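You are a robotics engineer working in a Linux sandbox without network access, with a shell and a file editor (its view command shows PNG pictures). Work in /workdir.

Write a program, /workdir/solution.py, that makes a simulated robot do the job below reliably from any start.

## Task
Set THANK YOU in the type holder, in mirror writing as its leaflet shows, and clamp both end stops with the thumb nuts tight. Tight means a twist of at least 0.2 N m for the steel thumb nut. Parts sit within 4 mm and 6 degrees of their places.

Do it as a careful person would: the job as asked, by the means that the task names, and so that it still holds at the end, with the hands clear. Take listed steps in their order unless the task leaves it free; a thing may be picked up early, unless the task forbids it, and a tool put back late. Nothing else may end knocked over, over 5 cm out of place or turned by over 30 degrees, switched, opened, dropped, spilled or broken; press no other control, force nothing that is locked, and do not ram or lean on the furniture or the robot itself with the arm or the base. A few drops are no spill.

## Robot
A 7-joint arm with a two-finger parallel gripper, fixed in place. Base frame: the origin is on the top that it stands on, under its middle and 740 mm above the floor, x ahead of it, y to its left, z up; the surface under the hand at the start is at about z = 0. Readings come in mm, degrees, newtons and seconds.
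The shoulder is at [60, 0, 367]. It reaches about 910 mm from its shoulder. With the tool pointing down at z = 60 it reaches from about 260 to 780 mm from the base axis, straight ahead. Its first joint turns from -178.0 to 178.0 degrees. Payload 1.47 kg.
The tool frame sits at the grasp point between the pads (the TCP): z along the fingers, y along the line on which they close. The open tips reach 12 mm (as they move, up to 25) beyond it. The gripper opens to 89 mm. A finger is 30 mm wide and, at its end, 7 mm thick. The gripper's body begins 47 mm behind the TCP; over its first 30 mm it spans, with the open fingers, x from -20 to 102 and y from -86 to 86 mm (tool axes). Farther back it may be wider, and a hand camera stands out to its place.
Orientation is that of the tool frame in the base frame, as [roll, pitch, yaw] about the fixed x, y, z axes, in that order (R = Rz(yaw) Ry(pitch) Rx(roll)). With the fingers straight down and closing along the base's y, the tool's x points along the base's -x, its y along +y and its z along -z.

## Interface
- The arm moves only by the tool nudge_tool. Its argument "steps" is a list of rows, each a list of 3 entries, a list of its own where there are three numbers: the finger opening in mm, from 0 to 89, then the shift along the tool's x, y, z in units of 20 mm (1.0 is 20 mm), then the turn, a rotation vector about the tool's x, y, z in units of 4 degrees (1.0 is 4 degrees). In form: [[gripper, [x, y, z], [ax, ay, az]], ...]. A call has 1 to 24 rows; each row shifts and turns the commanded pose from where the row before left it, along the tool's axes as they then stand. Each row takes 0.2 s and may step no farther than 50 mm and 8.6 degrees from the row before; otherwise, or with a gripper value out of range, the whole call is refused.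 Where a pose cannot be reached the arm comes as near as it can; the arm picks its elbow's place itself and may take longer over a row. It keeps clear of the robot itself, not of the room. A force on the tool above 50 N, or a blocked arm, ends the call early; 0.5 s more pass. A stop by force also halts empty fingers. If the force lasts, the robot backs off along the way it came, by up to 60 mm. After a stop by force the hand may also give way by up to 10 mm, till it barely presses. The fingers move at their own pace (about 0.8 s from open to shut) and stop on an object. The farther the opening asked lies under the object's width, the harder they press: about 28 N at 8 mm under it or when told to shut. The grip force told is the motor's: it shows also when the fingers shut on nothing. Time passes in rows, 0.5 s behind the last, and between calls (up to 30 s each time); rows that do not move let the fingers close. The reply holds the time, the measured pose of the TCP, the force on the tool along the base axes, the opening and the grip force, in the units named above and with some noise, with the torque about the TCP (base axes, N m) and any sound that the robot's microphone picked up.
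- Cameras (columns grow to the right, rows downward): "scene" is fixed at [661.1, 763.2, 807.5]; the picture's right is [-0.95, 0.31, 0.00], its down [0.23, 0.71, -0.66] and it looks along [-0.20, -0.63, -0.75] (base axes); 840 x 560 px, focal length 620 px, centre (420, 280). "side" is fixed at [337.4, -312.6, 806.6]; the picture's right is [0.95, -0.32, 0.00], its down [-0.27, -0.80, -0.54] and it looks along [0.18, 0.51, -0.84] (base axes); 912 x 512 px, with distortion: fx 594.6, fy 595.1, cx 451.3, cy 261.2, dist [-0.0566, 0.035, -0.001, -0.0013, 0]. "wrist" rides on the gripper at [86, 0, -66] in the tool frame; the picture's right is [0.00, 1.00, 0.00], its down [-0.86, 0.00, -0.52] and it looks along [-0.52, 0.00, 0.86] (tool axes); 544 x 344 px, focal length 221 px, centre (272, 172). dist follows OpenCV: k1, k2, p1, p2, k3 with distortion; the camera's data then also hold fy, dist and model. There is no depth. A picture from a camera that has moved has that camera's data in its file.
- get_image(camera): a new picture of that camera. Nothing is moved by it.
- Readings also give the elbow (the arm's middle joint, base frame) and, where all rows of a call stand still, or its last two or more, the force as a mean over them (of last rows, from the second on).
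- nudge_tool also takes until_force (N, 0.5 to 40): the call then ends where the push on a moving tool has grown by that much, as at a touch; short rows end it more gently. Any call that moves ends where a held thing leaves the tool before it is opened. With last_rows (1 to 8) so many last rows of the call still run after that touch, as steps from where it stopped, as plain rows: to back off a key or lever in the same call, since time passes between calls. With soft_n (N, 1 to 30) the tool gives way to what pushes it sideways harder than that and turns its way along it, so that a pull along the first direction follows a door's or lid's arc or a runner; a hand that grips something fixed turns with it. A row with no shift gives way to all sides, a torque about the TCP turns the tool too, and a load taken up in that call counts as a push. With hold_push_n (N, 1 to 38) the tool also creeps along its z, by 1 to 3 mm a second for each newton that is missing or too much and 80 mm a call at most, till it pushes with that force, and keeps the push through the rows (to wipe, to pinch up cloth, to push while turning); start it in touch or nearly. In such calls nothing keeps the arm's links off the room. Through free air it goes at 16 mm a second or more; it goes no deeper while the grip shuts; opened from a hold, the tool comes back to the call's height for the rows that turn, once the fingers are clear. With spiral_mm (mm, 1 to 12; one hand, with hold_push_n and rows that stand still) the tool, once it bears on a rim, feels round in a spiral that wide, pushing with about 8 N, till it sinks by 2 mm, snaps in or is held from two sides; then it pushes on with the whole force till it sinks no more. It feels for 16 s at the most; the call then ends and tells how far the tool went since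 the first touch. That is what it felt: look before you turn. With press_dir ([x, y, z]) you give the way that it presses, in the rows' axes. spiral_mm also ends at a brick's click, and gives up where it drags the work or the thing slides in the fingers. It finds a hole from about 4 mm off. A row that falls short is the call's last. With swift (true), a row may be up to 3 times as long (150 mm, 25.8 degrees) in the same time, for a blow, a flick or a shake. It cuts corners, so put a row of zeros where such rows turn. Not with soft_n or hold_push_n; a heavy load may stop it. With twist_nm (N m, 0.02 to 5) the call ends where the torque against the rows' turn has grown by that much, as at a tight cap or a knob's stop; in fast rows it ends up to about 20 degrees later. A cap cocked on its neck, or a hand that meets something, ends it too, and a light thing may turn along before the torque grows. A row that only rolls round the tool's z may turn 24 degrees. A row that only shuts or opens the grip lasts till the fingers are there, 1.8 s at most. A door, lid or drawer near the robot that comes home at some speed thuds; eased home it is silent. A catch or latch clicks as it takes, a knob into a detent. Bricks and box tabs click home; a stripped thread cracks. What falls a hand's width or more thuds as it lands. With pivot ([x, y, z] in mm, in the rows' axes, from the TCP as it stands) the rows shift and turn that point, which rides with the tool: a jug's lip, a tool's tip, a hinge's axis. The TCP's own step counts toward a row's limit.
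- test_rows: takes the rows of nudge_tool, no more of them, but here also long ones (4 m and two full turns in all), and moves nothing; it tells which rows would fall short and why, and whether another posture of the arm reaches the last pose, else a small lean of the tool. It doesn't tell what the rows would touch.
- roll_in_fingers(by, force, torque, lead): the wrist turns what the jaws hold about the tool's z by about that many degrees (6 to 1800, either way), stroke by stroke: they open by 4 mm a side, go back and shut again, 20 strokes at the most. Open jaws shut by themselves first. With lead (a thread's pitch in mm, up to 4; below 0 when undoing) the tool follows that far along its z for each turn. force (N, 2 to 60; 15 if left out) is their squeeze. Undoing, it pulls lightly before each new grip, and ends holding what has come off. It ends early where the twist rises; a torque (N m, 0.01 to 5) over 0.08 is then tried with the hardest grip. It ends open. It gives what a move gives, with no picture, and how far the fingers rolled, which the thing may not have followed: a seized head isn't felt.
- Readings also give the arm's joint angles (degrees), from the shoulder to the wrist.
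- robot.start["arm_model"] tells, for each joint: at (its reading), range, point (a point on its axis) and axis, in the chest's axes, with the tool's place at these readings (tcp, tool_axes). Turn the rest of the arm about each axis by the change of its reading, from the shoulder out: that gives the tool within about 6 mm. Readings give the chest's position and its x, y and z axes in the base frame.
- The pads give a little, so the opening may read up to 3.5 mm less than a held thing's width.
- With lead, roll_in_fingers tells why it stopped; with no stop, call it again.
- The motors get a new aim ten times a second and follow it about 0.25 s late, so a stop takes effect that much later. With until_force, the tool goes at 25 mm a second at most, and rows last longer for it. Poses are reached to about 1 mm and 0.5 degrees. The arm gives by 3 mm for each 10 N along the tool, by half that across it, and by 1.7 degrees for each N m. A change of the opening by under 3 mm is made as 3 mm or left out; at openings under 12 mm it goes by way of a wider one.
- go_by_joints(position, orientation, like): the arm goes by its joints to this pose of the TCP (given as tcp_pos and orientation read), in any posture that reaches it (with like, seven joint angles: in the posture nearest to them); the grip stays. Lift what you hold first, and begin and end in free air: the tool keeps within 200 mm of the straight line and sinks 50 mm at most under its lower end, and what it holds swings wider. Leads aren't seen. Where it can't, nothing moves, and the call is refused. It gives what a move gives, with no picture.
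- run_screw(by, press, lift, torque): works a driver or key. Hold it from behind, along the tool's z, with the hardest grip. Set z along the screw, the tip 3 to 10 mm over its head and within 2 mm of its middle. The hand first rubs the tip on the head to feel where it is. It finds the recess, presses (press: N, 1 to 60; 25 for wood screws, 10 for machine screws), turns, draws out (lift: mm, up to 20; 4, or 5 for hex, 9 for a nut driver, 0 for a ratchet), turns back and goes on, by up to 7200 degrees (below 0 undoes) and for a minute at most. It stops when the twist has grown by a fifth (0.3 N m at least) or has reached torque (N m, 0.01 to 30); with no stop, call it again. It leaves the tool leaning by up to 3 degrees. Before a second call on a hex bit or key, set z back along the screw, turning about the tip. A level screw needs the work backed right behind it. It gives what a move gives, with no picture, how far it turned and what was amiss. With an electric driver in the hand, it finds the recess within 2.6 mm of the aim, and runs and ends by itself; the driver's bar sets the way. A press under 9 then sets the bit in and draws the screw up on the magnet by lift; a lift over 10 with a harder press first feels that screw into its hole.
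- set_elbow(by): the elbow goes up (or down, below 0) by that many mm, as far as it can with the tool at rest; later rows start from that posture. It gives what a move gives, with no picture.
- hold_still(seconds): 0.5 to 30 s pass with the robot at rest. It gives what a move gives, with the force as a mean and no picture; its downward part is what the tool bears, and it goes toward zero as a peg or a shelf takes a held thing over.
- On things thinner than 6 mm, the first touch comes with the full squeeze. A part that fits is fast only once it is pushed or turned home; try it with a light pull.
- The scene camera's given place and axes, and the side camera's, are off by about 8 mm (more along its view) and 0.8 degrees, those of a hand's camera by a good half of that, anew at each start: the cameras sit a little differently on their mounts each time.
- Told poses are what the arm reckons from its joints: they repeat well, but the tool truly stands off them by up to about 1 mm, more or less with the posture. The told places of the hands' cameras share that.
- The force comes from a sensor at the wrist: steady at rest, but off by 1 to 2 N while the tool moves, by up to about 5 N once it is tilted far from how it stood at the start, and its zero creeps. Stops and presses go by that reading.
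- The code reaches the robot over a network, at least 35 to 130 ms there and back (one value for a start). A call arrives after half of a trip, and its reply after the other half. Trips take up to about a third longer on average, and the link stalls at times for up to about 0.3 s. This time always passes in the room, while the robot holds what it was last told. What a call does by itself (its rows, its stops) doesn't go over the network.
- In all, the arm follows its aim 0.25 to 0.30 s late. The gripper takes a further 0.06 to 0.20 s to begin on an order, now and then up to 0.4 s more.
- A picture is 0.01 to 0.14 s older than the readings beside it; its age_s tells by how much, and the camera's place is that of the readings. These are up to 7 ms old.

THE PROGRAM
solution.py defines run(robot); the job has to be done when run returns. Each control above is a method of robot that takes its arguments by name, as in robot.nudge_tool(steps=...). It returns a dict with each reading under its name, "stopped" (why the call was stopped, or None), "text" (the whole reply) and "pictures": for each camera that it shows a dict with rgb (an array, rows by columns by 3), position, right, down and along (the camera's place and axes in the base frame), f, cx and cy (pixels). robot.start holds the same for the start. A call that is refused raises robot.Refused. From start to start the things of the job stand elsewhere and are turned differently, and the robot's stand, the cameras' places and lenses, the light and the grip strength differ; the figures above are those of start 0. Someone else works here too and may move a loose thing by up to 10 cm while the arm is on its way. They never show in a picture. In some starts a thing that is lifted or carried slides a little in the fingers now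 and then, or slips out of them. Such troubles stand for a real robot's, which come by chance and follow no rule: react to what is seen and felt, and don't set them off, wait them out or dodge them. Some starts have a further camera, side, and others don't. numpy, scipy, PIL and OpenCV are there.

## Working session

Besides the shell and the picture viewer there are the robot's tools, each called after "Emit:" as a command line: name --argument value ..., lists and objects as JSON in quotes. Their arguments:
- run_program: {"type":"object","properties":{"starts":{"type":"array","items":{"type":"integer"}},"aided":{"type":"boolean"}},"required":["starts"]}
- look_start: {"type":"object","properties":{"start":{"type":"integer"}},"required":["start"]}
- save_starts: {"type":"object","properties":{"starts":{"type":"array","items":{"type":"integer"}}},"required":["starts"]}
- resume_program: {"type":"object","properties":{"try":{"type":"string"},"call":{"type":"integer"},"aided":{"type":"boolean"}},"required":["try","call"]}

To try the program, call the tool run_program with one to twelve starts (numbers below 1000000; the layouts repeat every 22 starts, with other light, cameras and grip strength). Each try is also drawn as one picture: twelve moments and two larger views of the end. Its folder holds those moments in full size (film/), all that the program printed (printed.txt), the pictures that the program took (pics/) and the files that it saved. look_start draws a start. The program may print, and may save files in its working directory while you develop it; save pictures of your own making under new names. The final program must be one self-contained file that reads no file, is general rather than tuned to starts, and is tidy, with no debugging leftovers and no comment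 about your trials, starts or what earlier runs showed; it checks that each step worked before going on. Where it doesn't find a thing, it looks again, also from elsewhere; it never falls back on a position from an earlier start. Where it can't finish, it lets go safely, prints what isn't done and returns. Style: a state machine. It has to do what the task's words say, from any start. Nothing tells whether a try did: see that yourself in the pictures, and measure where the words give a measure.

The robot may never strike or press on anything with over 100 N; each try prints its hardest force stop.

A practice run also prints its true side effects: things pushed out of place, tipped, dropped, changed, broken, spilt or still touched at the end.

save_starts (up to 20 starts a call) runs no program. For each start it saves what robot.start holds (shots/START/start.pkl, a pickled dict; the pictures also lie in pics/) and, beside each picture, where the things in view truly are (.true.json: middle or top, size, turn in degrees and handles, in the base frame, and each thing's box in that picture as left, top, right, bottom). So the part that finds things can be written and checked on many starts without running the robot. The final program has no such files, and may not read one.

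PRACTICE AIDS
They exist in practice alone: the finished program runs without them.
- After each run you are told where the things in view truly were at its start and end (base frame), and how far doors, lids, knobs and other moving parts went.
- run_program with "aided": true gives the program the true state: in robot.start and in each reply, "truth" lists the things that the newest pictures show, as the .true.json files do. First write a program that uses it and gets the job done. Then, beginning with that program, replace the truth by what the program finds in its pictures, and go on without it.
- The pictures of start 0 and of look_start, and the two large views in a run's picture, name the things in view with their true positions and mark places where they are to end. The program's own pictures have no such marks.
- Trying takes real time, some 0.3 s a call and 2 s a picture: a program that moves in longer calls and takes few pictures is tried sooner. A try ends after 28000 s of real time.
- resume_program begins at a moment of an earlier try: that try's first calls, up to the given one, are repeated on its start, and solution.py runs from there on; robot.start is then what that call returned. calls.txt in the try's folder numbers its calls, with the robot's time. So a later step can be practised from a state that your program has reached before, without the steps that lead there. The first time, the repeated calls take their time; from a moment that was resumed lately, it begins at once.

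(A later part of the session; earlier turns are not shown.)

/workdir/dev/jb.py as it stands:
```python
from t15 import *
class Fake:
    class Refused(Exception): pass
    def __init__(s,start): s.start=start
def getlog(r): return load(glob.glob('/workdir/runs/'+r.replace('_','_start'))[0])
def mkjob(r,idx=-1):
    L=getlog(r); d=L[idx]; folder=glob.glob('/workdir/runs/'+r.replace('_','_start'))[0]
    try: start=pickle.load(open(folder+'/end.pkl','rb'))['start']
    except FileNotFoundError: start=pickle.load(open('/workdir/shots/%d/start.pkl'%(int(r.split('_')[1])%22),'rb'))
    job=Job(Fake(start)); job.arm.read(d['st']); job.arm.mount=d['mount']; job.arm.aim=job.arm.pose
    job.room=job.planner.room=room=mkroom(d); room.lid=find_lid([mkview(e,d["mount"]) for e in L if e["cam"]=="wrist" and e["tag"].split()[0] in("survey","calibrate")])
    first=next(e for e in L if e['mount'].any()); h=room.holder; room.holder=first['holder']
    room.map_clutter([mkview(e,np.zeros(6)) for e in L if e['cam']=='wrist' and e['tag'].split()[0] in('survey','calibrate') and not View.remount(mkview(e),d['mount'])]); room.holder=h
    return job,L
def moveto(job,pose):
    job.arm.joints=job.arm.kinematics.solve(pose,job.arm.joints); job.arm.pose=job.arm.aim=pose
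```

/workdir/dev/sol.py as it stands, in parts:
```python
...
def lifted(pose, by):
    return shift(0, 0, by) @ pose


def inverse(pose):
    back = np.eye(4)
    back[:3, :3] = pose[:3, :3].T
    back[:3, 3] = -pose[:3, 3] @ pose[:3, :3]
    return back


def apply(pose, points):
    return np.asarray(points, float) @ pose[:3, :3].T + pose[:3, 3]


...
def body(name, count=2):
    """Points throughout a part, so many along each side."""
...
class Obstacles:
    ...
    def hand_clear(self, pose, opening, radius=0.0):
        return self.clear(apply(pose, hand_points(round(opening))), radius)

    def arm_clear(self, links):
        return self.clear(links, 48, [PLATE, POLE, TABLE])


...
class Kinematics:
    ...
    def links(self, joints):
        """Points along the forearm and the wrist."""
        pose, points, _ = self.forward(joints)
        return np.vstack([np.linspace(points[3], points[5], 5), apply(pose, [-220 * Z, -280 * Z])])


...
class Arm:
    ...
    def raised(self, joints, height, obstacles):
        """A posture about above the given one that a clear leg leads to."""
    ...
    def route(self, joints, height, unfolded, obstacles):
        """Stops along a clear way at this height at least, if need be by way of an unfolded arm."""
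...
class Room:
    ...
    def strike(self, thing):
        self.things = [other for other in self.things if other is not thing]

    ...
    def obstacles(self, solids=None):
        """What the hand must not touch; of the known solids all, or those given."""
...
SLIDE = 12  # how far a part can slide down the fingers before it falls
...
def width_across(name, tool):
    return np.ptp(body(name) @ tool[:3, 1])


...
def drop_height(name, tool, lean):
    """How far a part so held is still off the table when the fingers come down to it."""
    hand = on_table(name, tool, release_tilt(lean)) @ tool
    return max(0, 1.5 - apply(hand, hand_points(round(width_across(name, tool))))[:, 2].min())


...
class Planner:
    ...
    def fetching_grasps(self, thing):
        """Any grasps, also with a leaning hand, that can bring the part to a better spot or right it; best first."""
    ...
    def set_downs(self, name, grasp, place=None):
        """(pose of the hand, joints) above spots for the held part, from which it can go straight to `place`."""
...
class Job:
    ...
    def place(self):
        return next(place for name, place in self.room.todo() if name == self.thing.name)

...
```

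```bash
cd /workdir; tail -24 runs/049_start103/dbg.txt | cut -c1-200; cd dev; cat > t57.py <<'E'
from jb import *
job,L=mkjob('049_103',-1); d=L[-1]; print(d['tag'],d['st']['tcp_pos'],d['st']['orientation'],d['st']['joint angles'])
th=[t for t in job.room.things if t.name=='T'][0]
g=[g for g in itertools.islice(job.planner.fetching_grasps(th),5)]
for x in g: print((th.pose@x.tool)[:3,2].round(2),x.lean,drop_height('T',x.tool,x.lean),abs(x.tool-d['grasp']).max().round(2))
x=min(g,key=lambda x:abs(x.tool-d['grasp']).max()); job.room.strike(th); job.thing=th; job.grasp=x
hand=th.pose@x.tool; moveto(job,lifted(hand,45)); job.arm.width=width_across('T',x.tool)
job.arm.load=np.vstack([apply(inverse(x.tool), body('T')) + slid * Z for slid in (0, SLIDE)])
ob=job.room.obstacles()
print(job.arm.joints.round(), ob.hand_clear(job.arm.pose,job.arm.width), ob.arm_clear(job.arm.kinematics.links(job.arm.joints)))
for p,j in itertools.islice(job.planner.set_downs('T',x,job.place()),6):
    print(p[:3,3].round(),j.round(),[job.arm.route(j,h,False,ob) is not None for h in (0,115,150,220,320)],[job.arm.raised(job.arm.joints,h,ob) is not None for h in (115,150,220,320)],[job.arm.raised(j,h,ob) is not None for h in (115,150,220,320)])
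E
python3 t57.py
```

```text
  REFUSED go_by_joints it found no way there; nothing moved
  REFUSED go_by_joints it found no way there; nothing moved
  REFUSED go_by_joints it found no way there; nothing moved
  REFUSED go_by_joints it found no way there; nothing moved
  REFUSED go_by_joints it found no way there; nothing moved
  REFUSED go_by_joints it found no way there; nothing moved
  REFUSED go_by_joints it found no way there; nothing moved
  REFUSED go_by_joints it found no way there; nothing moved
  REFUSED go_by_joints it found no way there; nothing moved
! GIVE UP there is no free spot for the T
  REFUSED go_by_joints it found no way there; nothing moved
  REFUSED go_by_joints it found no way there; nothing moved
  REFUSED go_by_joints it found no way there; nothing moved
  REFUSED go_by_joints it found no way there; nothing moved
  REFUSED go_by_joints it found no way there; nothing moved
  REFUSED go_by_joints it found no way there; nothing moved
  REFUSED go_by_joints it found no way there; nothing moved
  REFUSED go_by_joints it found no way there; nothing moved
  REFUSED go_by_joints it found no way there; nothing moved
  REFUSED go_by_joints it found no way there; nothing moved
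  REFUSED go_by_joints it found no way there; nothing moved
  REFUSED go_by_joints it found no way there; nothing moved
  stopped nudge_tool stopped in row 18: the force on the tool changed by as much as [350.0, 196.1, 32.5] [0.0, 0.0, 0.8]
END clock 119.30 calls 108 pics 27 cpu 18.75
approach T [329.7, 187.1, 78.8] [-179.9, 24.8, -157.1] [70.3, 23.3, -30.1, 171.2, -4.3, -35.1, -154.3]
[ 0.39  0.16 -0.91] 65.0 0 0.0
[ 0.39  0.16 -0.91] 65.0 0 3.63
[-0. -0. -1.] 1.0718559273613445e-17 0 11.87
[ 0. -0. -1.] -2.653115248246427e-17 0 11.87
[ 0. -0. -1.] 2.653115248246427e-17 0 11.87
[  68.   24.  -30.  168.   -6.  -33. -154.] True True
[468. 286.  64.] [  15.   56.    3.   87.   40.   79. -149.] [False, False, False, True, True] [True, False, True, True] [True, True, True, True]
[468. 311.  64.] [  17.   57.    3.   85.   42.   79. -148.] [False, False, False, True, True] [True, False, True, True] [True, True, True, True]
[493. 311.  64.] [  16.   61.    3.   77.   40.   82. -145.] [False, False, False, True, True] [True, False, True, True] [True, True, True, True]
[468. 336.  64.] [  19.   59.    3.   83.   43.   78. -146.] [False, False, False, True, True] [True, False, True, True] [True, True, True, True]
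[518. 311.  64.] [  15.   66.    3.   68.   39.   86. -143.] [False, False, False, True, True] [True, False, True, True] [True, True, True, True]
[543. 286.  64.] [  13.   71.    3.   59.   37.   91. -142.] [False, False, False, True, True] [True, False, True, True] [True, True, True, True]
```

```bash
cd /workdir; tail -36 runs/049_start103/dbg.txt | head -14| cut -c1-200; sed -n 72,90p runs/049_start103/calls.txt; grep -c REFUSED runs/04*/dbg.txt | grep -v ":0"; grep -h REFUSED runs/0[34]*/dbg.txt | sort | uniq -c
```

```text
  REFUSED go_by_joints it found no way there; nothing moved
  REFUSED go_by_joints it found no way there; nothing moved
  REFUSED go_by_joints it found no way there; nothing moved
  REFUSED go_by_joints it found no way there; nothing moved
  REFUSED go_by_joints it found no way there; nothing moved
  REFUSED go_by_joints it found no way there; nothing moved
  REFUSED go_by_joints it found no way there; nothing moved
  REFUSED go_by_joints it found no way there; nothing moved
  REFUSED go_by_joints it found no way there; nothing moved
  REFUSED go_by_joints it found no way there; nothing moved
  REFUSED go_by_joints it found no way there; nothing moved
  REFUSED go_by_joints it found no way there; nothing moved
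  REFUSED go_by_joints it found no way there; nothing moved
  REFUSED go_by_joints it found no way there; nothing moved
72 119.3 s nudge_tool
runs/040_start66/dbg.txt:2
runs/040_start69/dbg.txt:31
runs/040_start71/dbg.txt:2
runs/040_start72/dbg.txt:14
runs/040_start73/dbg.txt:1
runs/040_start75/dbg.txt:4
runs/042_start80/dbg.txt:6
runs/047_start82/dbg.txt:1
runs/047_start83/dbg.txt:1
runs/048_start101/dbg.txt:7
runs/048_start102/dbg.txt:14
runs/048_start107/dbg.txt:4
runs/048_start109/dbg.txt:1
runs/049_start101/dbg.txt:7
runs/049_start103/dbg.txt:36
    196   REFUSED go_by_joints it found no way there; nothing moved
```

```bash
cd /workdir; sed -n 60,72p runs/049_start103/calls.txt; grep -v REFUSED runs/049_start103/dbg.txt | tail -10 | cut -c1-200; for r in 040_start69 040_start72 048_start102 042_start80; do grep -v "  pic" runs/$r/dbg.txt | grep -B1 -A1 REFUSED | uniq -c | cut -c1-100 | head -24; done
```

```text
60 90.1 s get_image
61 92.8 s go_by_joints
62 92.9 s get_image
63 99.2 s go_by_joints
64 99.3 s test_rows
65 99.4 s get_image
66 100.4 s nudge_tool
67 102.7 s nudge_tool
68 103.9 s nudge_tool
69 105.3 s nudge_tool
70 117.0 s nudge_tool
71 118.0 s nudge_tool
72 119.3 s nudge_tool
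choose T <373.9 196.9 90.7|171.2>
approach T <373.9 196.9 90.7|171.2>
  pic 26 call 65
  measured 0.23 <0.0 -0.2 0.1|0.0> False 37.00 65.00
take T <329.7 187.1 78.8|-157.1>
! 0 the T lies awkwardly
set_down T <349.5 196.3 78.2|-157.6>
! GIVE UP there is no free spot for the T
  stopped nudge_tool stopped in row 18: the force on the tool changed by as much as [350.0, 196.1, 32.5] [0.0, 0.0, 0.8]
END clock 119.30 calls 108 pics 27 cpu 18.75
      1 examine H <109.1 413.2 56.7|98.6>
     31   REFUSED go_by_joints it found no way there; nothing moved
      1   stray [98.14 475.24 12.00] 1.66
      1 set_down N <123.7 290.6 78.1|-37.2>
     14   REFUSED go_by_joints it found no way there; nothing moved
      1   stopped nudge_tool stopped in row 20: the force on the tool changed by as much as [71.5, 5
      1 set_down T <174.2 301.9 107.5|61.3>
      1   REFUSED go_by_joints it found no way there; nothing moved
      1   stopped nudge_tool stopped in row 20: the force on the tool changed by as much as [265.4, 
      1 --
      1 set_down H <331.5 35.5 77.1|-142.1>
      1   REFUSED go_by_joints it found no way there; nothing moved
      1   stopped nudge_tool stopped in row 18: the force on the tool changed by as much as [597.3, 
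      1 --
      1 set_down A <223.2 336.2 78.9|78.2>
      1   REFUSED go_by_joints it found no way there; nothing moved
      1   stopped nudge_tool stopped in row 20: the force on the tool changed by as much as [335.8, 
      1 --
      1 set_down K <84.3 489.8 79.3|-9.0>
      1   REFUSED go_by_joints it found no way there; nothing moved
      1   stopped nudge_tool stopped in row 19: the force on the tool changed by as much as [96.1, 4
      1 --
      1 examine stop <225.6 213.1 200.4|-107.5>
      2   REFUSED go_by_joints it found no way there; nothing moved
      1   stray [183.44 124.80 7.00] 2.70
      1 --
      1 set_down nut <-15.2 294.7 76.0|45.0>
      1   REFUSED go_by_joints it found no way there; nothing moved
      1   stopped nudge_tool stopped in row 20: the force on the tool changed by as much as [-29.2, 
      1 --
      1 set_down T <260.1 447.3 77.3|115.1>
      6   REFUSED go_by_joints it found no way there; nothing moved
      1   stopped nudge_tool stopped in row 20: the force on the tool changed by as much as [339.3, 
```

```bash
cd /workdir/dev; wc -l src/*.py; cat src/60_robot.py
```

```text
    88 src/10_geometry.py
    85 src/20_parts.py
   135 src/30_arm.py
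   130 src/40_view.py
   131 src/45_holder.py
   202 src/50_shapes.py
    64 src/55_fallen.py
   186 src/60_robot.py
   196 src/65_room.py
   201 src/70_plans.py
   546 src/80_job.py
  1964 total
# ---------------------------------------------------------------- moving

class Stuck(Exception):
    """The job cannot go on."""


class Slipped(Exception):
    """What the fingers held is gone."""


class Arm:
    """The robot's controls, and the search for clear ways."""

    CAMERA = np.array([86.0, 0.0, -66.0])

    def __init__(self, robot):
        self.robot = robot
        self.kinematics = Kinematics(robot.start)
        self.mount = np.zeros(6)
        self.load = None
        self.read(robot.start)
        self.opening = min(self.width, 89)
        self.aim = self.pose

    def read(self, reply):
        self.pose = shift(reply["tcp_pos"])
        self.pose[:3, :3] = Rotation.from_euler("xyz", reply["orientation"], degrees=True).as_matrix()
        self.joints = np.array(reply["joint angles"])
        self.width = reply["gripper_width"]
        self.twist = reply["ft_torque"][2]
        self.force = np.array(reply["wrist_force"])  #D
        self.stopped = reply["stopped"] or ("out of reach" if "out of reach" in reply["text"] else None)
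        if self.stopped:
            self.aim = self.pose
        if self.load is not None and (self.width < 8 or "left the tool" in (self.stopped or "")):
            self.load, self.aim = None, self.pose
            raise Slipped

    def rows(self, rows, **options):
        self.read(self.robot.nudge_tool(steps=rows, **options))

    def grip(self, opening):
        self.opening = opening
        self.rows([[opening, [0, 0, 0], [0, 0, 0]]])

    def rows_to(self, goal, step):
        """The rows of a straight move from the commanded pose."""
        way, twist = goal[:3, 3] - self.aim[:3, 3], turn_between(self.aim, goal)
        count = int(max(1, np.ceil(norm(way) / step), np.ceil(norm(twist) / 6)))
        rows = []
        for i in range(count):
            axes = self.aim[:3, :3] @ Rotation.from_rotvec(twist * i / count, degrees=True).as_matrix()
            rows.append([self.opening, (way @ axes / count / 20).tolist(), (twist / count / 4).tolist()])
        return rows

    def can_slide(self, goal):
        return "fall short" not in self.robot.test_rows(steps=self.rows_to(goal, 10))["text"]

    def slide(self, goal, step=20.0, **options):
        """Moves straight to a pose; False if it was stopped."""
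        rows = self.rows_to(goal, step)
        for first in range(0, len(rows), 24):
            self.rows(rows[first:first + 24], **options)
            if self.stopped:
                return False
        self.aim = goal
        return True

    def roll(self, degrees, step=24, sink=0.0, **options):
        """Turns the hand about its own axis, sinking so many mm a row; False if it was stopped."""
        count = int(np.ceil(abs(degrees) / step))
        if count:
            self.rows([[self.opening, [0, 0, sink / 20], [0, 0, degrees / count / 4]]] * count, **options)
            self.aim = self.pose
        return not (count and self.stopped)

    def feel_in(self):
        """Lets what bears on a rim feel its way round until it sinks in."""
        self.rows([[self.opening, [0, 0, 0], [0, 0, 0]]] * 4, hold_push_n=6, spiral_mm=3)
        self.aim = self.pose

    def look(self):
        view = View(self.robot.get_image(camera="wrist")["pictures"]["wrist"], self.mount, self.pose, self.width)
        for piece in hand_pieces(self.width)[:6]:
            view.usable &= ~view.mask(apply(self.pose, piece), 5 if self.mount.any() else 18)
        return view

    def posture(self, poses, obstacles, opening):
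        """Joint angles for the first of these poses, if all of them can be reached and are clear."""
        if not all(obstacles.hand_clear(pose, opening) for pose in poses):
            return None
        found = [None]
        for pose in poses:
            joints = self.kinematics.solve(pose, found[-1])
            if joints is None or not obstacles.arm_clear(self.kinematics.links(joints)):
                return None
            found.append(joints)
        return found[1] if np.ptp(found[1:], axis=0).max() < 45 else None

    def reachable(self, poses, obstacles):
        """(pose, joints) for those of these poses that can be reached and are clear."""
        postures = ((pose, self.posture([pose], obstacles, self.width)) for pose in poses)
        return (entry for entry in postures if entry[1] is not None)

    def effort(self, joints):
        """How long the way to this posture is."""
        return norm((joints - self.joints) * (1.5, 1.5, 1, 1, 0.7, 0.7, 0.45))

    def leg(self, start, end, obstacles):
        """Stops along a straight way in joint space, or None if that way isn't clear."""
        count = int(norm((end - start) * (3, 3, 3, 2, 1, 1, 0.7)) / 9) + 2
        track = []
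        for i, joints in enumerate(np.linspace(start, end, count + 1)[1:-1]):
            pose = self.kinematics.forward(joints)[0]
            slack = min(8, i, count - 2 - i)
            if not (obstacles.hand_clear(pose, self.width, slack) and obstacles.arm_clear(self.kinematics.links(joints))
                    and (self.load is None or obstacles.clear(apply(pose, self.load), slack))):
                return None
            track.append(pose[:3, 3])
        ends = [self.kinematics.forward(joints)[0][:3, 3] for joints in (start, end)]
        middle = track[len(track) // 2]
        if norm(middle - np.mean(ends, axis=0)) < 130 and middle[2] > min(ends[0][2], ends[1][2]) - 30:
            return [end]
        half = (start + end) / 2
        first, second = self.leg(start, half, obstacles), self.leg(half, end, obstacles)
        return first and second and first + second

    def raised(self, joints, height, obstacles):
        """A posture about above the given one that a clear leg leads to."""
        pose = self.kinematics.forward(joints)[0]
        if pose[2, 3] >= height:
            return joints
        outward = np.r_[pose[:2, 3] - SHOULDER, 0] / norm(pose[:2, 3] - SHOULDER)
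        for out in (0, -40, 40, -90, 90, -160):
            above = self.kinematics.solve(shift(out * outward + (height - pose[2, 3]) * Z) @ pose, joints)
            if above is not None and abs(above[6] - joints[6]) < 90 and self.leg(joints, above, obstacles):
                return above
        return None

    def route(self, joints, height, unfolded, obstacles):
        """Stops along a clear way at this height at least, if need be by way of an unfolded arm."""
        vias = [self.raised(self.joints, height, obstacles), self.raised(joints, height, obstacles)]
        if vias[0] is None or vias[1] is None:
            return None
        if unfolded:
            vias[1:1] = [np.r_[via[0], UNFOLDED, via[6]] for via in vias]
        stops = [self.joints, *vias, joints]
        legs = [self.leg(a, b, obstacles) for a, b in zip(stops, stops[1:]) if a is not b]
        return sum(legs, []) if all(legs) else None

    def go_by_joints(self, pose, joints):
        angles = Rotation.from_matrix(pose[:3, :3]).as_euler("xyz", degrees=True)
        self.read(self.robot.go_by_joints(position=pose[:3, 3].tolist(), orientation=angles.tolist(),
                                          like=joints.tolist()))
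        self.aim = self.pose.copy()
        if not self.stopped:
            self.aim[:3, 3] = pose[:3, 3]
        return not self.stopped

    def travel(self, goal, joints, obstacles):
        """Goes to a pose in the given posture by the lowest clear way; False if it didn't get there."""
        for unfolded in (False, True):
            routes = (self.route(joints, height, unfolded, obstacles) for height in (0, 115, 150, 220, 320)[unfolded:])
            stops = next(filter(None, routes), None)
            if stops:
                poses = [self.kinematics.forward(stop)[0] for stop in stops[:-1]] + [goal]
                with contextlib.suppress(self.robot.Refused):
                    return all(map(self.go_by_joints, poses, stops))
        return False

    def viewpoints(self, target, distance, slant, obstacles, headings):
        """Clear poses that show a point in the upper middle of the picture, about `slant` off plumb; best first."""
        found = []
        for heading, tilt in itertools.product(headings, (0, 18, -12, -24, 35, 55)):
            axes = hand_down(heading, tilt)
            ray = apply(axes @ turn(Y, -18), Z)
            camera = target - distance * ray
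            if not clear_of(np.linspace(camera, target, 25), [PLATE], 16):
                continue
            pose = shift(camera - apply(axes, self.CAMERA)) @ axes
            joints = self.posture([pose], obstacles, self.width) if obstacles.hand_clear(pose, self.width, 8) else None
            if joints is not None:
                found.append((self.effort(joints) + 4 * abs(18 - tilt - slant), pose, joints))
        return [entry[1:] for entry in sorted(found, key=lambda entry: entry[0])]
```

```bash
cd /workdir/dev; cat src/80_job.py | head -420
```

```text
# ---------------------------------------------------------------- the job

SETBACKS_PER_PART, SETBACKS_IN_ALL = 20, 120
AROUND = range(0, 360, 30)
STROKE = 216


class Job:
    """The state machine: each state is a method that returns the next one."""

    def __init__(self, robot):
        self.arm, self.room = Arm(robot), Room()
        self.planner = Planner(self.arm, self.room)
        self.setbacks = self.all_setbacks = 0
        self.misses = 0         # grasps of this part that came to nothing
        self.doubt = False      # whether what has been set needs looking over
        self.measured = False   # whether the holder has been measured anew for the part in the hand
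        self.overviews = []     # pictures that have not yet been gone through for loose things
        self.thing = None       # the part that is being fetched or sought
        self.leads = []         # points at which it may lie
        self.traces = {}        # where parts went missing
        self.sought = set()     # parts for which the whole table has been searched
        self.grasp = None
        self.as_gripped = None  # a picture of it in the fingers, and its pixels
        self.seat = None        # its pose to be in the holder's frame

    def run(self):
        state = self.survey
        while state is not None:
            dbg(state.__name__, self.thing and self.thing.name, self.arm.pose)  #D
            globals().get('STATE', [0])[0] = f"{state.__name__} {self.thing and self.thing.name}"  #D
            try:
                state = state()
            except Slipped:
                state = self.lost
            except (Stuck, self.arm.robot.Refused) as reason:
                state = self.give_up(reason)

    # ------------------------------------------------------------ helpers

    def setback(self, reason, state):
        """Counts something that didn't work, and goes on with the state that mends it."""
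        dbg('!', len(self.room.built), reason)  #D
        self.setbacks += 1
        self.all_setbacks += 1
        if self.setbacks > SETBACKS_PER_PART or self.all_setbacks > SETBACKS_IN_ALL:
            raise Stuck(reason)
        return state

    def place(self):
        return next(place for name, place in self.room.todo() if name == self.thing.name)

    def go(self, options):
        """Goes to the first of these (pose, joints) that there is a way to."""
        obstacles = self.room.obstacles()
        if not obstacles.hand_clear(self.arm.pose, self.arm.width):
            self.arm.slide(backed_off(self.arm.aim, 40))
        return any(self.arm.travel(pose, joints, obstacles) for pose, joints in itertools.islice(options, 6))

    def views_of(self, target, distance, *sides, slant=15):
        """A picture of a point from each of these ranges of headings that the hand can get to."""
        obstacles, views = self.room.obstacles(), []
        for headings in sides:
            if any(self.go(self.arm.viewpoints(target, distance + more, slant, obstacles, headings))
                   for more in (0, 35, 70)):
                views.append(self.arm.look())
        return views

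    def views_round(self, target, distance, count, slant=15):
        first = yaw_of(self.arm.pose) + 25 * self.setbacks
        sides = (first + 360 * i / count + np.array([0, 25, -25, 50, -50]) for i in range(count))
        return self.views_of(target, distance, *sides, slant=slant)

    def sweep(self):
        """Pictures of the whole work place from high up; each sweep is taken from other places."""
        ahead = apply(self.room.leaflet, 96 * X)[:2] - SHOULDER
        bearings = np.degrees(np.arctan2(ahead[1], ahead[0])) + np.linspace(-62, 62, 5)
        radius = (420, 480, 360)[self.setbacks % 3]
        views = []
        for index in sorted(range(5), reverse=self.arm.joints[0] > bearings[2]):
            poses = [shift(SHOULDER, 0) @ turn(Z, np.clip(bearings[index], -limit, limit)) @ shift(radius, 0, 330)
                     @ hand_down(-90 if index > 2 else 90, 18) for limit in (112, 100, 88)]
            if self.go(self.arm.reachable(poses, self.room.obstacles())):
                views.append(self.arm.look())
        return views

    def views_of_holder(self):
        """A picture of the holder from each of its long sides."""
        holder, views = self.room.holder, []
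        for side in yaw_of(holder) + np.array([90, 270]):
            views += (self.views_of(apply(holder, 30 * Z), 200, side + np.array([0, 20, -20]))
                      or self.views_of(apply(holder, 30 * Z), 250, side + np.array([45, -45, 70, -70])))
        return views

    def measure_holder(self):
        """Finds the holder anew after it has moved; False if it wasn't found."""
        views = self.views_round(self.room.holder[:3, 3], 300, 3)
        holder, score = find_holder(views, near=self.room.holder, reach=120) if views else (None, 0)
        dbg('  holder about', holder, score)  #D
        holder = fit_holder(views, holder, (16, 8, 3)) if score > 0.3 else None
        if holder is not None:
            self.room.holder = holder
            closer = fit_holder(self.views_of_holder(), holder)
            self.room.holder = holder if closer is None else closer
        dbg('  holder anew', holder, self.room.holder)  #D
        return holder is not None

    def seen_in_place(self, views, name, place):
        """True if the part shows in its place; where the pictures at hand don't show it, more are added."""
        if not self.room.shows(views, name, place):
            views += self.views_round((self.room.holder @ place)[:3, 3], 160, 2)
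        return self.room.shows(views, name, place)

    def tool_at(self, x=0.0, y=0.0, z=0.0):
        """The tool's pose for the held part standing so far off its place, along the axes of that place."""
        place = self.place()
        return self.room.holder @ place @ shift(x, y, z) @ inverse(place) @ self.seat @ self.grasp.tool

    def nut_grip(self):
        """The tool's pose, at its present heading, for turning the nut on its stud."""
        place = self.room.holder @ self.place()
        return shift(lifted(place @ setting_grasps("nut")[0], 1.5)[:3, 3]) @ hand_down(yaw_of(self.arm.pose))

    def off_place(self):
        """How far the held part is from its place, along the axes of that place."""
        return (inverse(self.room.holder @ self.place()) @ self.arm.pose @ inverse(self.grasp.tool))[:3, 3]

    def lower(self, seated):
        """Lowers the held part, feeling past what it catches on; True if it comes within `seated` of its place."""
        start = self.off_place()
        for attempt, force in enumerate((4, 10, 6, 6, 6)):
            if attempt > 1:
                self.arm.feel_in()
                dbg('! felt', self.thing.name, self.off_place(), self.arm.stopped)  #D
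            self.arm.slide(lifted(self.arm.aim, -self.off_place()[2] - 2 - force / 4), 1.2, until_force=force)
            dbg('  down', self.off_place(), self.arm.force)  #D
            if norm((self.off_place() - start)[:2]) > 6:
                break
            if self.off_place()[2] < seated:
                return True
        return False

    def let_go(self):
        self.arm.load = None
        self.arm.grip(self.arm.width + 10)
        self.arm.slide(backed_off(self.arm.aim, APPROACH))

    # ------------------------------------------------------------ getting to know the table

    def survey(self):
        self.arm.slide(lifted(self.arm.aim, max(0, 330 - self.arm.pose[2, 3])), 40)
        self.arm.grip(37)
        scene = View(self.arm.robot.get_image(camera="scene")["pictures"]["scene"])
        self.room.holder = None
        self.room.leaflet, score = find_leaflet([scene])
        dbg('  leaflet', self.room.leaflet, score)  #D
        if score < 0.5:
            self.arm.slide(turn(Z, -20 * np.sign(self.arm.pose[1, 3])) @ self.arm.aim)
            return self.setback("the leaflet was not found", self.survey)
        self.overviews = self.sweep()
        holder, score = find_holder(self.overviews, self.room.leaflet) if self.overviews else (None, 0)
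        dbg('  holder', holder, score, len(self.overviews))  #D
        if score < 0.3:
            return self.setback("the holder was not found", self.survey)
        self.room.holder = holder
        return self.calibrate

    def calibrate(self):
        """Measures the holder, and with it how the hand's camera sits."""
        holder, views = self.room.holder, []
        for x, y, heading, distance in ((70, 0, 90, 230), (0, 60, 0, 200), (-70, 0, 270, 230), (0, -60, 180, 200)):
            headings = yaw_of(holder) + heading + np.array([0, 25, -25])
            views += self.views_of(apply(holder, (x, y, 12)), distance + 15 * self.setbacks, headings)
        mount, holder, error = calibrate(views, self.overviews, holder) if len(views) > 2 else (None, None, np.inf)
        dbg('  calibrated', mount, holder, error, len(views))  #D
        if error > 0.8:
            return self.setback("the holder could not be measured", self.survey)
        self.arm.mount, self.room.holder = mount, holder
        self.room.leaflet = find_leaflet(self.overviews, self.room.leaflet)[0]
        self.room.lid = find_lid(self.overviews + views)
        self.room.map_clutter(self.overviews + views)
        self.overviews += views
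        return self.inspect

    def inspect(self):
        """Looks from close by at the next thing that isn't known yet."""
        while self.overviews:
            self.room.notice(self.overviews.pop(0))
        unknown = [thing for thing in self.room.things if thing.name is None and thing.looks < 3]
        if not unknown:
            dbg('  things', *[f"{t.name}{t.pose[:2, 3].round().astype(int).tolist()}" for t in self.room.things])  #D
            return self.choose
        thing = min(unknown, key=lambda thing: gap(thing.pose, self.arm.pose))
        headings = yaw_of(self.arm.pose) + np.arange(90, 271, 30) if thing.looks else AROUND
        thing.looks += 1
        dbg('  look at', thing.pose, thing.looks)  #D
        self.overviews = self.views_of(thing.pose[:3, 3], 190 - 20 * thing.looks, headings)
        return self.inspect

    def make_room(self):
        """Draws the holder a little way, to where the hand can work on all of it."""
        self.arm.grip(46)
        for start, end, joints in itertools.islice(self.planner.pulls(), 4):
            if self.go([(backed_off(start, APPROACH), joints)]):
                break
        else:
            raise Stuck("the holder stands where the hand cannot work on it")
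        dbg('  pull', start, end)  #D
        if self.arm.slide(start, 4, until_force=8):
            self.arm.grip(0)
            self.arm.slide(end, 2)
            for _ in range(2):
                self.arm.slide(shift((end - self.arm.pose)[:2, 3], 0) @ self.arm.aim, 2)
            dbg('  pulled', self.arm.width, self.arm.pose, self.arm.force)  #D
            self.arm.slide(self.arm.pose, 2)
            self.arm.grip(46)
        self.arm.slide(backed_off(self.arm.aim, APPROACH))
        self.arm.grip(37)
        self.measure_holder()
        return self.setback("the holder stands in the way of the hand", self.choose)

    # ------------------------------------------------------------ finding a part again

    def lost(self):
        self.arm.grip(37)
        self.arm.slide(backed_off(self.arm.aim, 30))
        self.thing.pose = self.arm.pose @ inverse(self.grasp.tool)
        self.doubt = True
        return self.setback(f"the {self.thing.name} slipped out of the fingers", self.search)

    def seek(self, name):
        """Begins the search of the whole table for a part."""
        self.sought.add(name)
        self.thing = Thing(name, self.traces.get(name, self.room.holder))
        self.thing.looks = 1
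        return self.search

    def search(self):
        """Looks for a part round where it last was, and then all over the table."""
        name, near = self.thing.name, self.thing.pose[:3, 3] * (1, 1, 0)
        self.room.strike(self.thing)
        self.traces.setdefault(name, self.thing.pose)
        self.overviews = self.views_round(near, 280, 2)
        for view in self.overviews:
            self.room.forget_gone(view)
        self.leads = self.room.find_strays(self.overviews, name, near, 200)
        if not self.leads or self.thing.looks:
            self.overviews += self.sweep()
            self.room.map_clutter(self.overviews)
            self.leads = self.room.find_strays(self.overviews, name, near, 200)
            self.leads += [lead for lead in self.room.find_strays(self.overviews, name, near, 550, berth=5)
                           if abs(lead - near).max() > 195]
        if name == "nut" and (self.thing.looks or self.room.over_holder(self.thing.pose)):
            # Steel doesn't stand out on the holder, so there it is sought by its shape alone.
            stud = self.room.holder @ self.place()
            self.leads += list(apply(stud, [(0, 0, 5), (-24, 0, 5), (-8, 24, -8), (-8, -24, -8)]))
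        return self.examine

    def examine(self):
        """Looks from all sides at the next lead, to see if it is the part and how it lies."""
        name = self.thing.name
        if not self.leads:
            return self.setback(f"the {name} was not found", self.inspect)
        lead = self.leads.pop(0)
        views = self.views_round(lead, 140, 3, slant=40)
        if views and any(not clear_of(lead[None], [block(pose, SIZES[lid], 50)]) for lid, pose in self.room.lids()):
            self.room.lid = find_lid(views, self.room.lid)
        for spot in self.room.find_strays(views, name, lead, 40)[:1] + [lead]:
            found, pose = self.room.examine(views, name, spot)
            if found is None:
                continue
            if found == "nut" and gap(pose, self.room.holder @ self.place()) < 3 and abs(pose[2, 2]) > 0.97:
                return self.return_to_nut
            self.room.enter(found, pose)
            return self.inspect if found == name else self.examine
        return self.examine

    # ------------------------------------------------------------ fetching a part

    def choose(self):
        """Picks what is to be done next."""
        needed = [name for name, _ in self.room.todo()]
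        for name in self.room.missing():
            if name in BRASS and name not in self.sought:
                return self.seek(name)
        in_the_way = [thing for thing in self.room.things if thing.name in needed and self.room.over_holder(thing.pose)]
        if in_the_way:
            # The highest first, and of those in the channel the last of the line.
            self.thing = max(in_the_way, key=lambda thing: (inverse(self.room.holder) @ thing.pose)[:3, 3] @ (-1, 0, 30))
            return self.approach
        known = [thing for thing in self.room.things if [thing.name] == needed[:1]]
        if needed and not known:
            return self.seek(needed[0])
        if self.doubt:
            return self.review
        if not needed:
            return self.finish
        if not self.planner.workable(self.room.holder):
            return self.make_room
        self.thing = min(known, key=lambda thing: (thing.standing(), gap(thing.pose, self.arm.pose)))
        return self.approach

    def approach(self):
        """Brings the open hand before the part, and measures where that is now."""
        thing, passed_over = self.thing, self.misses // 2
        grasps = itertools.chain(self.planner.direct_grasps(thing, self.place()), self.planner.fetching_grasps(thing))
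        for self.grasp in itertools.islice(grasps, passed_over, passed_over + 15):
            hand = thing.pose @ self.grasp.tool
            if abs(self.grasp.opening - self.arm.opening) > 1:
                self.arm.grip(self.grasp.opening)
            if self.go([(backed_off(hand, APPROACH), self.grasp.joints)]) and self.arm.can_slide(hand):
                break
        else:
            self.misses = 0
            return self.setback(f"the {thing.name} cannot be reached", self.search)
        view, before = self.arm.look(), thing.pose
        score, pose = self.room.measure(view, thing.name, before)
        dbg('  measured', score, inverse(before) @ pose, self.grasp.direct, self.grasp.opening, self.grasp.lean)  #D
        if score > (GOOD_FIT[thing.name] if thing.standing() else FAIR_FIT):
            self.misses += 1
            return self.setback(f"the {thing.name} is no longer where it was seen", self.search)
        thing.pose = pose
        if gap(before, pose) > 3 or norm(turn_between(before, pose)) > 6:
            self.misses += 1
            return self.setback(f"the {thing.name} has moved", self.approach)
        return self.take

    def miss(self, reason, state):
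        """Lets go of a grasp that came to nothing."""
        self.misses += 1
        self.arm.grip(self.grasp.opening)
        self.arm.slide(backed_off(self.thing.pose @ self.grasp.tool, APPROACH))
        return self.setback(reason, state)

    def take(self):
        """Grips the part, measures how it sits in the fingers, and lifts it."""
        name, hand = self.thing.name, self.thing.pose @ self.grasp.tool
        self.arm.slide(backed_off(hand, 30))
        if not self.arm.slide(hand, 4, until_force=6):
            return self.miss(f"the fingers met something beside the {name}", self.search)
        self.arm.grip(0)
        if self.arm.width < 10:
            return self.miss(f"the fingers shut on nothing in place of the {name}", self.search)
        tool = self.grasp.tool @ shift(0, 0, (inverse(hand) @ self.arm.pose)[2, 3])
        if self.grasp.direct:
            view, held = self.arm.look(), self.arm.pose @ inverse(tool)
            patch = Patch(view, view.mask(apply(held, body(name)), 4), self.room.solids(but=self.thing.pose))
            score, pose = fit([patch], name, lambda v: self.arm.pose @ shift(v[0], v[1], 0) @ inverse(tool), 2)
            thinner = width_across(name, tool) - self.arm.width
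            dbg('  gripped', thinner, score, (inverse(self.arm.pose) @ pose)[:3, 3] - inverse(tool)[:3, 3])  #D
            if name == "nut" and score > GOOD_FIT[name]:
                # Bright steel mirrors the table; the grip's width has to tell.
                score, pose = 0, held
            if abs(thinner) > 2.5 or gap(held, pose) > 2.5 or score > FAIR_FIT:
                return self.miss(f"the {name} does not sit right in the fingers", self.approach)
            tool = inverse(pose) @ self.arm.pose
            self.as_gripped = view, view.mask(apply(pose, body(name)), 1)
        self.grasp = self.grasp._replace(tool=tool)
        self.room.strike(self.thing)
        self.traces.pop(name, None)
        self.misses, self.measured = 0, False
        self.arm.load = np.vstack([apply(inverse(tool), body(name)) + slid * Z for slid in (0, SLIDE)])
        rise = np.vstack([apply(lifted(hand, by), points) for by in (15, 30, 45)
                          for points in (hand_points(round(self.arm.width)), self.arm.load)])
        self.arm.slide(lifted(hand, 45) if clear_of(rise, [PLATE, CORNER]) else backed_off(hand, APPROACH), 12)
        return self.carry if self.grasp.direct else self.setback(f"the {name} lies awkwardly", self.set_down)

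    def set_down(self):
        """Puts the held part on a free spot, from where it can be taken with a better grasp."""
        if not any(self.go(self.planner.set_downs(self.thing.name, self.grasp, place)) for place in (self.place(), None)):
            raise Stuck(f"there is no free spot for the {self.thing.name}")
        self.arm.slide(lifted(self.arm.aim, -40), 2, until_force=3)
        self.thing.pose = self.arm.pose @ inverse(self.grasp.tool)
        dbg('  put', self.thing.pose, self.thing.pose[2, :3])  #D
        self.let_go()
        self.leads = [self.thing.pose[:3, 3]]
        return self.examine

    # ------------------------------------------------------------ setting it

    def carry(self):
        """Brings the part above its place, and checks both."""
        name, place = self.thing.name, self.place()
        seats = self.planner.seats(name, place, self.grasp.tool, self.room.holder, self.room.obstacles([]))
        for self.seat, joints in sorted(seats, key=lambda seat: abs(seat[1][6])):
            if self.go([(self.tool_at(z=hover_height(name, place)), joints)]):
                break
        else:
            return self.setback(f"there is no way to the place of the {name}", self.set_down)
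        view = self.arm.look()
        if has_slid(*self.as_gripped, view):
            return self.setback(f"the {name} has slid in the fingers", self.set_down)
        view.usable &= ~view.mask(apply(self.arm.pose, self.arm.load), 4)
        holder = fit_holder([view], self.room.holder)
        dbg('  holder', None if holder is None else inverse(self.room.holder) @ holder)  #D
        if holder is not None and gap(holder, self.room.holder) < 3:
            self.room.holder = holder
        elif not self.measured:
            self.measured = self.measure_holder()
            return self.setback("the holder is not where it was", self.carry)
        return {"stop": self.insert_stop, "nut": self.insert_nut}.get(name, self.insert_type)

    def withdraw(self):
        """Takes a part that doesn't go in out again, to grip it anew."""
        self.arm.slide(lifted(self.arm.aim, hover_height(self.thing.name, self.place()) - self.off_place()[2]), 5)
        self.doubt = True
        return self.setback(f"the {self.thing.name} does not go into its place", self.set_down)

    def insert_type(self):
        """Lowers a type into the channel a little short of the line, then slides it up to its neighbour."""
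        self.arm.slide(self.tool_at(x=-4, z=30))
        self.arm.slide(self.tool_at(x=-4, z=14), 6)
        if not self.lower(3):
            return self.withdraw
        _, y, z = self.off_place()
        self.arm.slide(self.tool_at(0.3, y, z + 0.3), 1)
        dbg('  slid', self.off_place(), self.arm.force)  #D
        self.let_go()
        return self.check
```

```bash
cd /workdir/dev; sed -n 420,546p src/80_job.py; cat src/30_arm.py
```

```text
    def insert_stop(self):
        """Brings a stop up to the end of the line, then lowers it over its stud."""
        self.arm.slide(self.tool_at(x=3, z=38))
        self.arm.slide(self.tool_at(x=3, z=28), 4)
        self.arm.slide(self.tool_at(z=28), 1.5)
        if not self.lower(2):
            return self.withdraw
        self.let_go()
        return self.check

    def insert_nut(self):
        self.arm.slide(self.tool_at(z=15), 4)
        if not self.lower(8):
            return self.withdraw
        self.arm.load = None
        return self.run_down

    def return_to_nut(self):
        """Goes to a nut that sits on its stud already."""
        self.arm.grip(36)
        above, obstacles = lifted(self.nut_grip(), 30), self.room.obstacles()
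        poses = (above @ turn(Z, angle) for angle in (0, 180))
        if not self.go(self.arm.reachable(poses, obstacles)):
            raise Stuck("there is no way to a nut on its stud")
        if not self.arm.slide(self.nut_grip(), 3, until_force=6):
            self.arm.slide(lifted(self.arm.aim, APPROACH))
            return self.setback("the fingers met something beside a nut", self.search)
        return self.run_down

    def regrip_nut(self):
        """Opens, turns the hand back and shuts on the nut again; gives the twist that the grip alone makes."""
        self.arm.grip(36)
        self.arm.roll(-self.arm.joints[6] - STROKE / 2)
        self.arm.aim = self.arm.pose
        self.arm.slide(self.nut_grip(), 5)
        zero = self.arm.twist
        self.arm.grip(0)
        return self.arm.twist - zero

    def run_down(self):
        """Turns the nut down its thread, stroke by stroke, until it bears on the stop."""
        for _ in range(18):
            self.regrip_nut()
            if not self.arm.roll(STROKE, sink=0.1, twist_nm=0.12):
                dbg('  strokes', _ + 1)  #D
                return self.tighten
        self.let_go()
        return self.setback("a nut does not take its thread", self.search)

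    def tighten(self):
        """Twists the nut slowly until the wrist has twice felt well over 0.2 N m, then feels how high it stands."""
        felt = 0
        for twist in (0.4, 0.4, 0.33, 0.33, 0.29, 0.29, 0.26, 0.26, 0.23, 0.23, 0.23):
            if felt < 2:
                more = max(twist - self.regrip_nut(), 0.1)
                start = self.arm.joints[6]  #D
                felt += not self.arm.roll(48, 4, twist_nm=more) and "torque" in self.arm.stopped
                dbg('  proof', twist, felt, self.arm.joints[6] - start, more)  #D
        self.arm.grip(36)
        self.arm.slide(lifted(self.arm.aim, 16))
        self.arm.grip(13)
        self.arm.slide(lifted(self.arm.aim, -10), 1.2, until_force=3)
        height = self.arm.pose[2, 3] - finger_reach(13) - self.place()[2, 3] - SIZES["nut"][2] / 2
        dbg('  height', height)  #D
        self.arm.slide(lifted(self.arm.aim, 8))
        if not felt or height > 3:
            return self.setback("a nut does not come tight", self.run_down)
        self.arm.grip(37)
        self.arm.slide(lifted(self.arm.aim, 35))
        return self.check

    # ------------------------------------------------------------ checking

    def check(self):
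        """Makes sure from a picture that the part sits in its place."""
        name, views, built = self.thing.name, [self.arm.look()], self.room.built
        self.thing.pose = self.room.holder @ self.place()
        if not self.seen_in_place(views, name, self.place()):
            self.doubt = True
            return self.setback(f"the {name} is not seen in its place", self.search)
        neighbour_gone = name in BRASS and not all(self.room.shows(views, *part) for part in built[-1:])
        built.append((name, self.place()))
        self.setbacks = 0
        self.doubt |= neighbour_gone or name == "U" or not self.room.todo()
        return self.choose

    def review(self):
        """Looks over all that is set; what is out of place is to be done again, with all that came after it."""
        self.doubt, built = False, self.room.built
        if not built:
            return self.choose
        views = self.views_of_holder()
        holder = fit_holder(views, self.room.holder)
        if holder is None or gap(holder, self.room.holder) > 2:
            self.measure_holder()
        seen = [self.seen_in_place(views, *part) for part in built]
        dbg('  review', len(views), seen)  #D
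        if all(seen):
            return self.choose
        good = seen.index(False)
        self.room.built, reason = built[:good], f"the {built[good][0]} has left its place"
        if built[-1][0] == "nut":
            raise Stuck(reason)
        for name, place in built[good:]:
            offset = self.room.offset_of(views, name, place)
            if offset is not None:
                self.room.enter(name, self.room.holder @ place @ shift(offset, 0, 0))
        self.setbacks, self.sought = 0, set()
        return self.setback(reason, self.choose)

    def finish(self):
        print("THANK YOU is set and both end stops are clamped.")

    def give_up(self, reason):
        """Puts down what the hand holds, draws it clear and tells what is left."""
        dbg('! GIVE UP', reason)  #D
        with contextlib.suppress(Stuck, Slipped, self.arm.robot.Refused):
            if self.arm.load is not None:
                self.go(self.planner.set_downs(self.thing.name, self.grasp))
                self.arm.slide(lifted(self.arm.aim, -self.arm.pose[2, 3]), 3, until_force=3)
            self.let_go()
        print(f"Not done: {', '.join(name for name, _ in self.room.todo())}; {reason}.")


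def run(robot):
    Job(robot).run()
# ---------------------------------------------------------------- arm and room

SHOULDER = np.array([60.0, 0.0])
JOINT_RESERVE = (5, 5, 5, 2.5, 5, 5, 10)
UNFOLDED = (-8, 0, 122, 0, 55)  # joints 2 to 6 of a posture that is far from all limits


def block(pose, size, margin):
    """An obstacle: a box about `pose`, grown by `margin`."""
    return inverse(pose), np.array(size, float) / 2, margin


PLATE_POINTS = grid(np.linspace(-140, 135, 15), np.linspace(-135, 215, 15), (70, 100))
FOOT_POINTS = circles(114, 0, 10)
PLATE = block(shift(PLATE_POINTS.mean(0)), np.ptp(PLATE_POINTS, axis=0), 4)
CORNER = block(shift(135, 215, 85), (0, 0, 30), 12)
POLE = block(shift(-100, 170, 550), (0, 0, 900), 42)
COLUMN = block(shift(60, 0, 230), (0, 0, 260), 72)
TABLE = block(shift(0, 0, -500), (4000, 4000, 1000), 1.5)
STAND = [PLATE, CORNER, POLE, COLUMN, TABLE]
MAP_CELL, MAP_CELLS = 10, 240


def map_cells(points):
    return tuple(np.clip(np.rint(points[:, :2] / MAP_CELL).astype(int) + MAP_CELLS // 2, 0, MAP_CELLS - 1).T)


def clear_of(points, blocks, radius=0.0):
    """True if balls of `radius` about the points stay out of all blocks."""
    frames, halves, margins = (np.array(column) for column in zip(*blocks))
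    middle = points.mean(0)
    away = norm(np.maximum(abs(frames[:, :3, :3] @ middle + frames[:, :3, 3]) - halves, 0), axis=1)
    near = np.nonzero(away < norm(points - middle, axis=1).max() + margins + radius)[0]
    for i in near[np.argsort(away[near])]:
        outside = np.maximum(abs(apply(frames[i], points)) - halves[i], 0)
        if (outside ** 2).sum(1).min() < (margins[i] + radius) ** 2:
            return False
    return True


class Obstacles:
    """Blocks, and a map of the heights of whatever else stands about."""

    def __init__(self, blocks, heights):
        self.blocks, self.heights = blocks, heights

    def clear(self, points, radius=0.0, stand=STAND):
        heights = self.heights[map_cells(points)]
        return (not ((heights > 0) & (points[:, 2] - radius < heights)).any()
                and clear_of(points, stand + self.blocks, radius))

    def hand_clear(self, pose, opening, radius=0.0):
        return self.clear(apply(pose, hand_points(round(opening))), radius)

    def arm_clear(self, links):
        return self.clear(links, 48, [PLATE, POLE, TABLE])


def finger_reach(opening):
    """How far the finger tips stand beyond the TCP."""
    return np.interp(opening, (0, 12, 24, 37, 55, 70, 89), (24.5, 25.5, 25.6, 24.6, 22.1, 18.9, 12.5))


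def hand_pieces(opening):
    """The hand as convex clouds of points in the tool frame; the first six are the fingers."""
    tip, pad, knuckle = finger_reach(opening), opening / 2, 58 + opening / 3
    across = np.linspace(-15, 15, 5)
    ends, roots, links = [], [], []
    for side in (np.array([1, 1, 1]), np.array([1, -1, 1])):
        ends.append(grid(across, (pad, pad + 7), np.linspace(tip, tip - 17, 3)) * side)
        roots.append(grid(across, (pad, pad + 14), np.linspace(tip - 19, tip - 40, 3)) * side)
        spine = [(pad + 16, tip - 33), (pad + 4, tip - 45), (pad / 2 + 31, -20), (pad / 3 + 46, -30),
                 (knuckle - 2, -40), (knuckle, -50), (knuckle, -70), (10, -60)]
        links.append(np.array([(x, y, z) for x in (-8, 8) for y, z in spine]) * side)
    body = np.vstack([grid((-half, 0, half), (-50, -25, 0, 25, 50), (z,))
                      for half, z in ((21, -47), (26, -70), (31, -100), (38, -140), (38, -200))])
    box = grid((-58, -33), (-17, 0, 17), (-85, -108, -130))
    camera = np.vstack([grid((72, 87, 103), (-16, 0, 16), (-61, -80, -100)), grid((55,), (0,), (-115,))])
    return ends + roots + links + [body, box, camera]


@functools.lru_cache(maxsize=None)
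def hand_points(opening):
    return np.vstack(hand_pieces(opening))


class Kinematics:
    def __init__(self, start):
        model, chest = start["arm_model"], np.array(start["chest position"])
        self.at = np.array(model["at"])
        self.low, self.high = np.array(model["range"]).T + np.outer((1, -1), JOINT_RESERVE)
        self.points = np.array(model["point"]) + chest
        self.axes = np.array(model["axis"]) / norm(model["axis"], axis=1, keepdims=True)
        self.tool = shift(np.array(model["tcp"]) + chest)
        self.tool[:3, :3] = np.array(model["tool_axes"]).T

    def forward(self, joints):
        """The tool's pose, and a point on and the direction of each joint's axis."""
        pose, points, axes = np.eye(4), [], []
        for point, axis, angle in zip(self.points, self.axes, joints - self.at):
            points.append(apply(pose, point))
            axes.append(pose[:3, :3] @ axis)
            step = turn(axis, angle)
            step[:3, 3] = point - step[:3, :3] @ point
            pose = pose @ step
        return pose @ self.tool, np.array(points), np.array(axes)

    def solve(self, goal, near=None):
        """Joint angles for a tool pose, with the elbow up; None if there are none."""
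        wrist = apply(goal, -250 * Z)
        if norm(wrist - self.points[1]) > 740:
            return None
        joints = near
        if near is None:
            bearing = np.degrees(np.arctan2(wrist[1], wrist[0] - SHOULDER[0]))
            joints = np.array([bearing, 20, 0, 115, 0, 45, wrap(bearing - yaw_of(goal))])
        freedom = np.array([1, 1, 0.3, 1, 1, 1, 1])
        for _ in range(40):
            pose, points, axes = self.forward(joints)
            twist = pose[:3, :3] @ np.radians(turn_between(pose, goal))
            error = np.r_[goal[:3, 3] - pose[:3, 3], 200 * twist]
            if norm(error) < 0.5:
                joints = np.r_[joints[:6], wrap(joints[6])]
                return joints if (joints > self.low).all() and (joints < self.high).all() else None
            jacobian = np.vstack([np.cross(axes, pose[:3, 3] - points).T, 200 * axes.T]) * freedom
            step = freedom * (jacobian.T @ np.linalg.solve(jacobian @ jacobian.T + 60 * np.eye(6), error))
            joints = joints + np.degrees(step) * min(1, 0.4 / abs(step).max())
        return None

    def links(self, joints):
        """Points along the forearm and the wrist."""
        pose, points, _ = self.forward(joints)
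        return np.vstack([np.linspace(points[3], points[5], 5), apply(pose, [-220 * Z, -280 * Z])])
```

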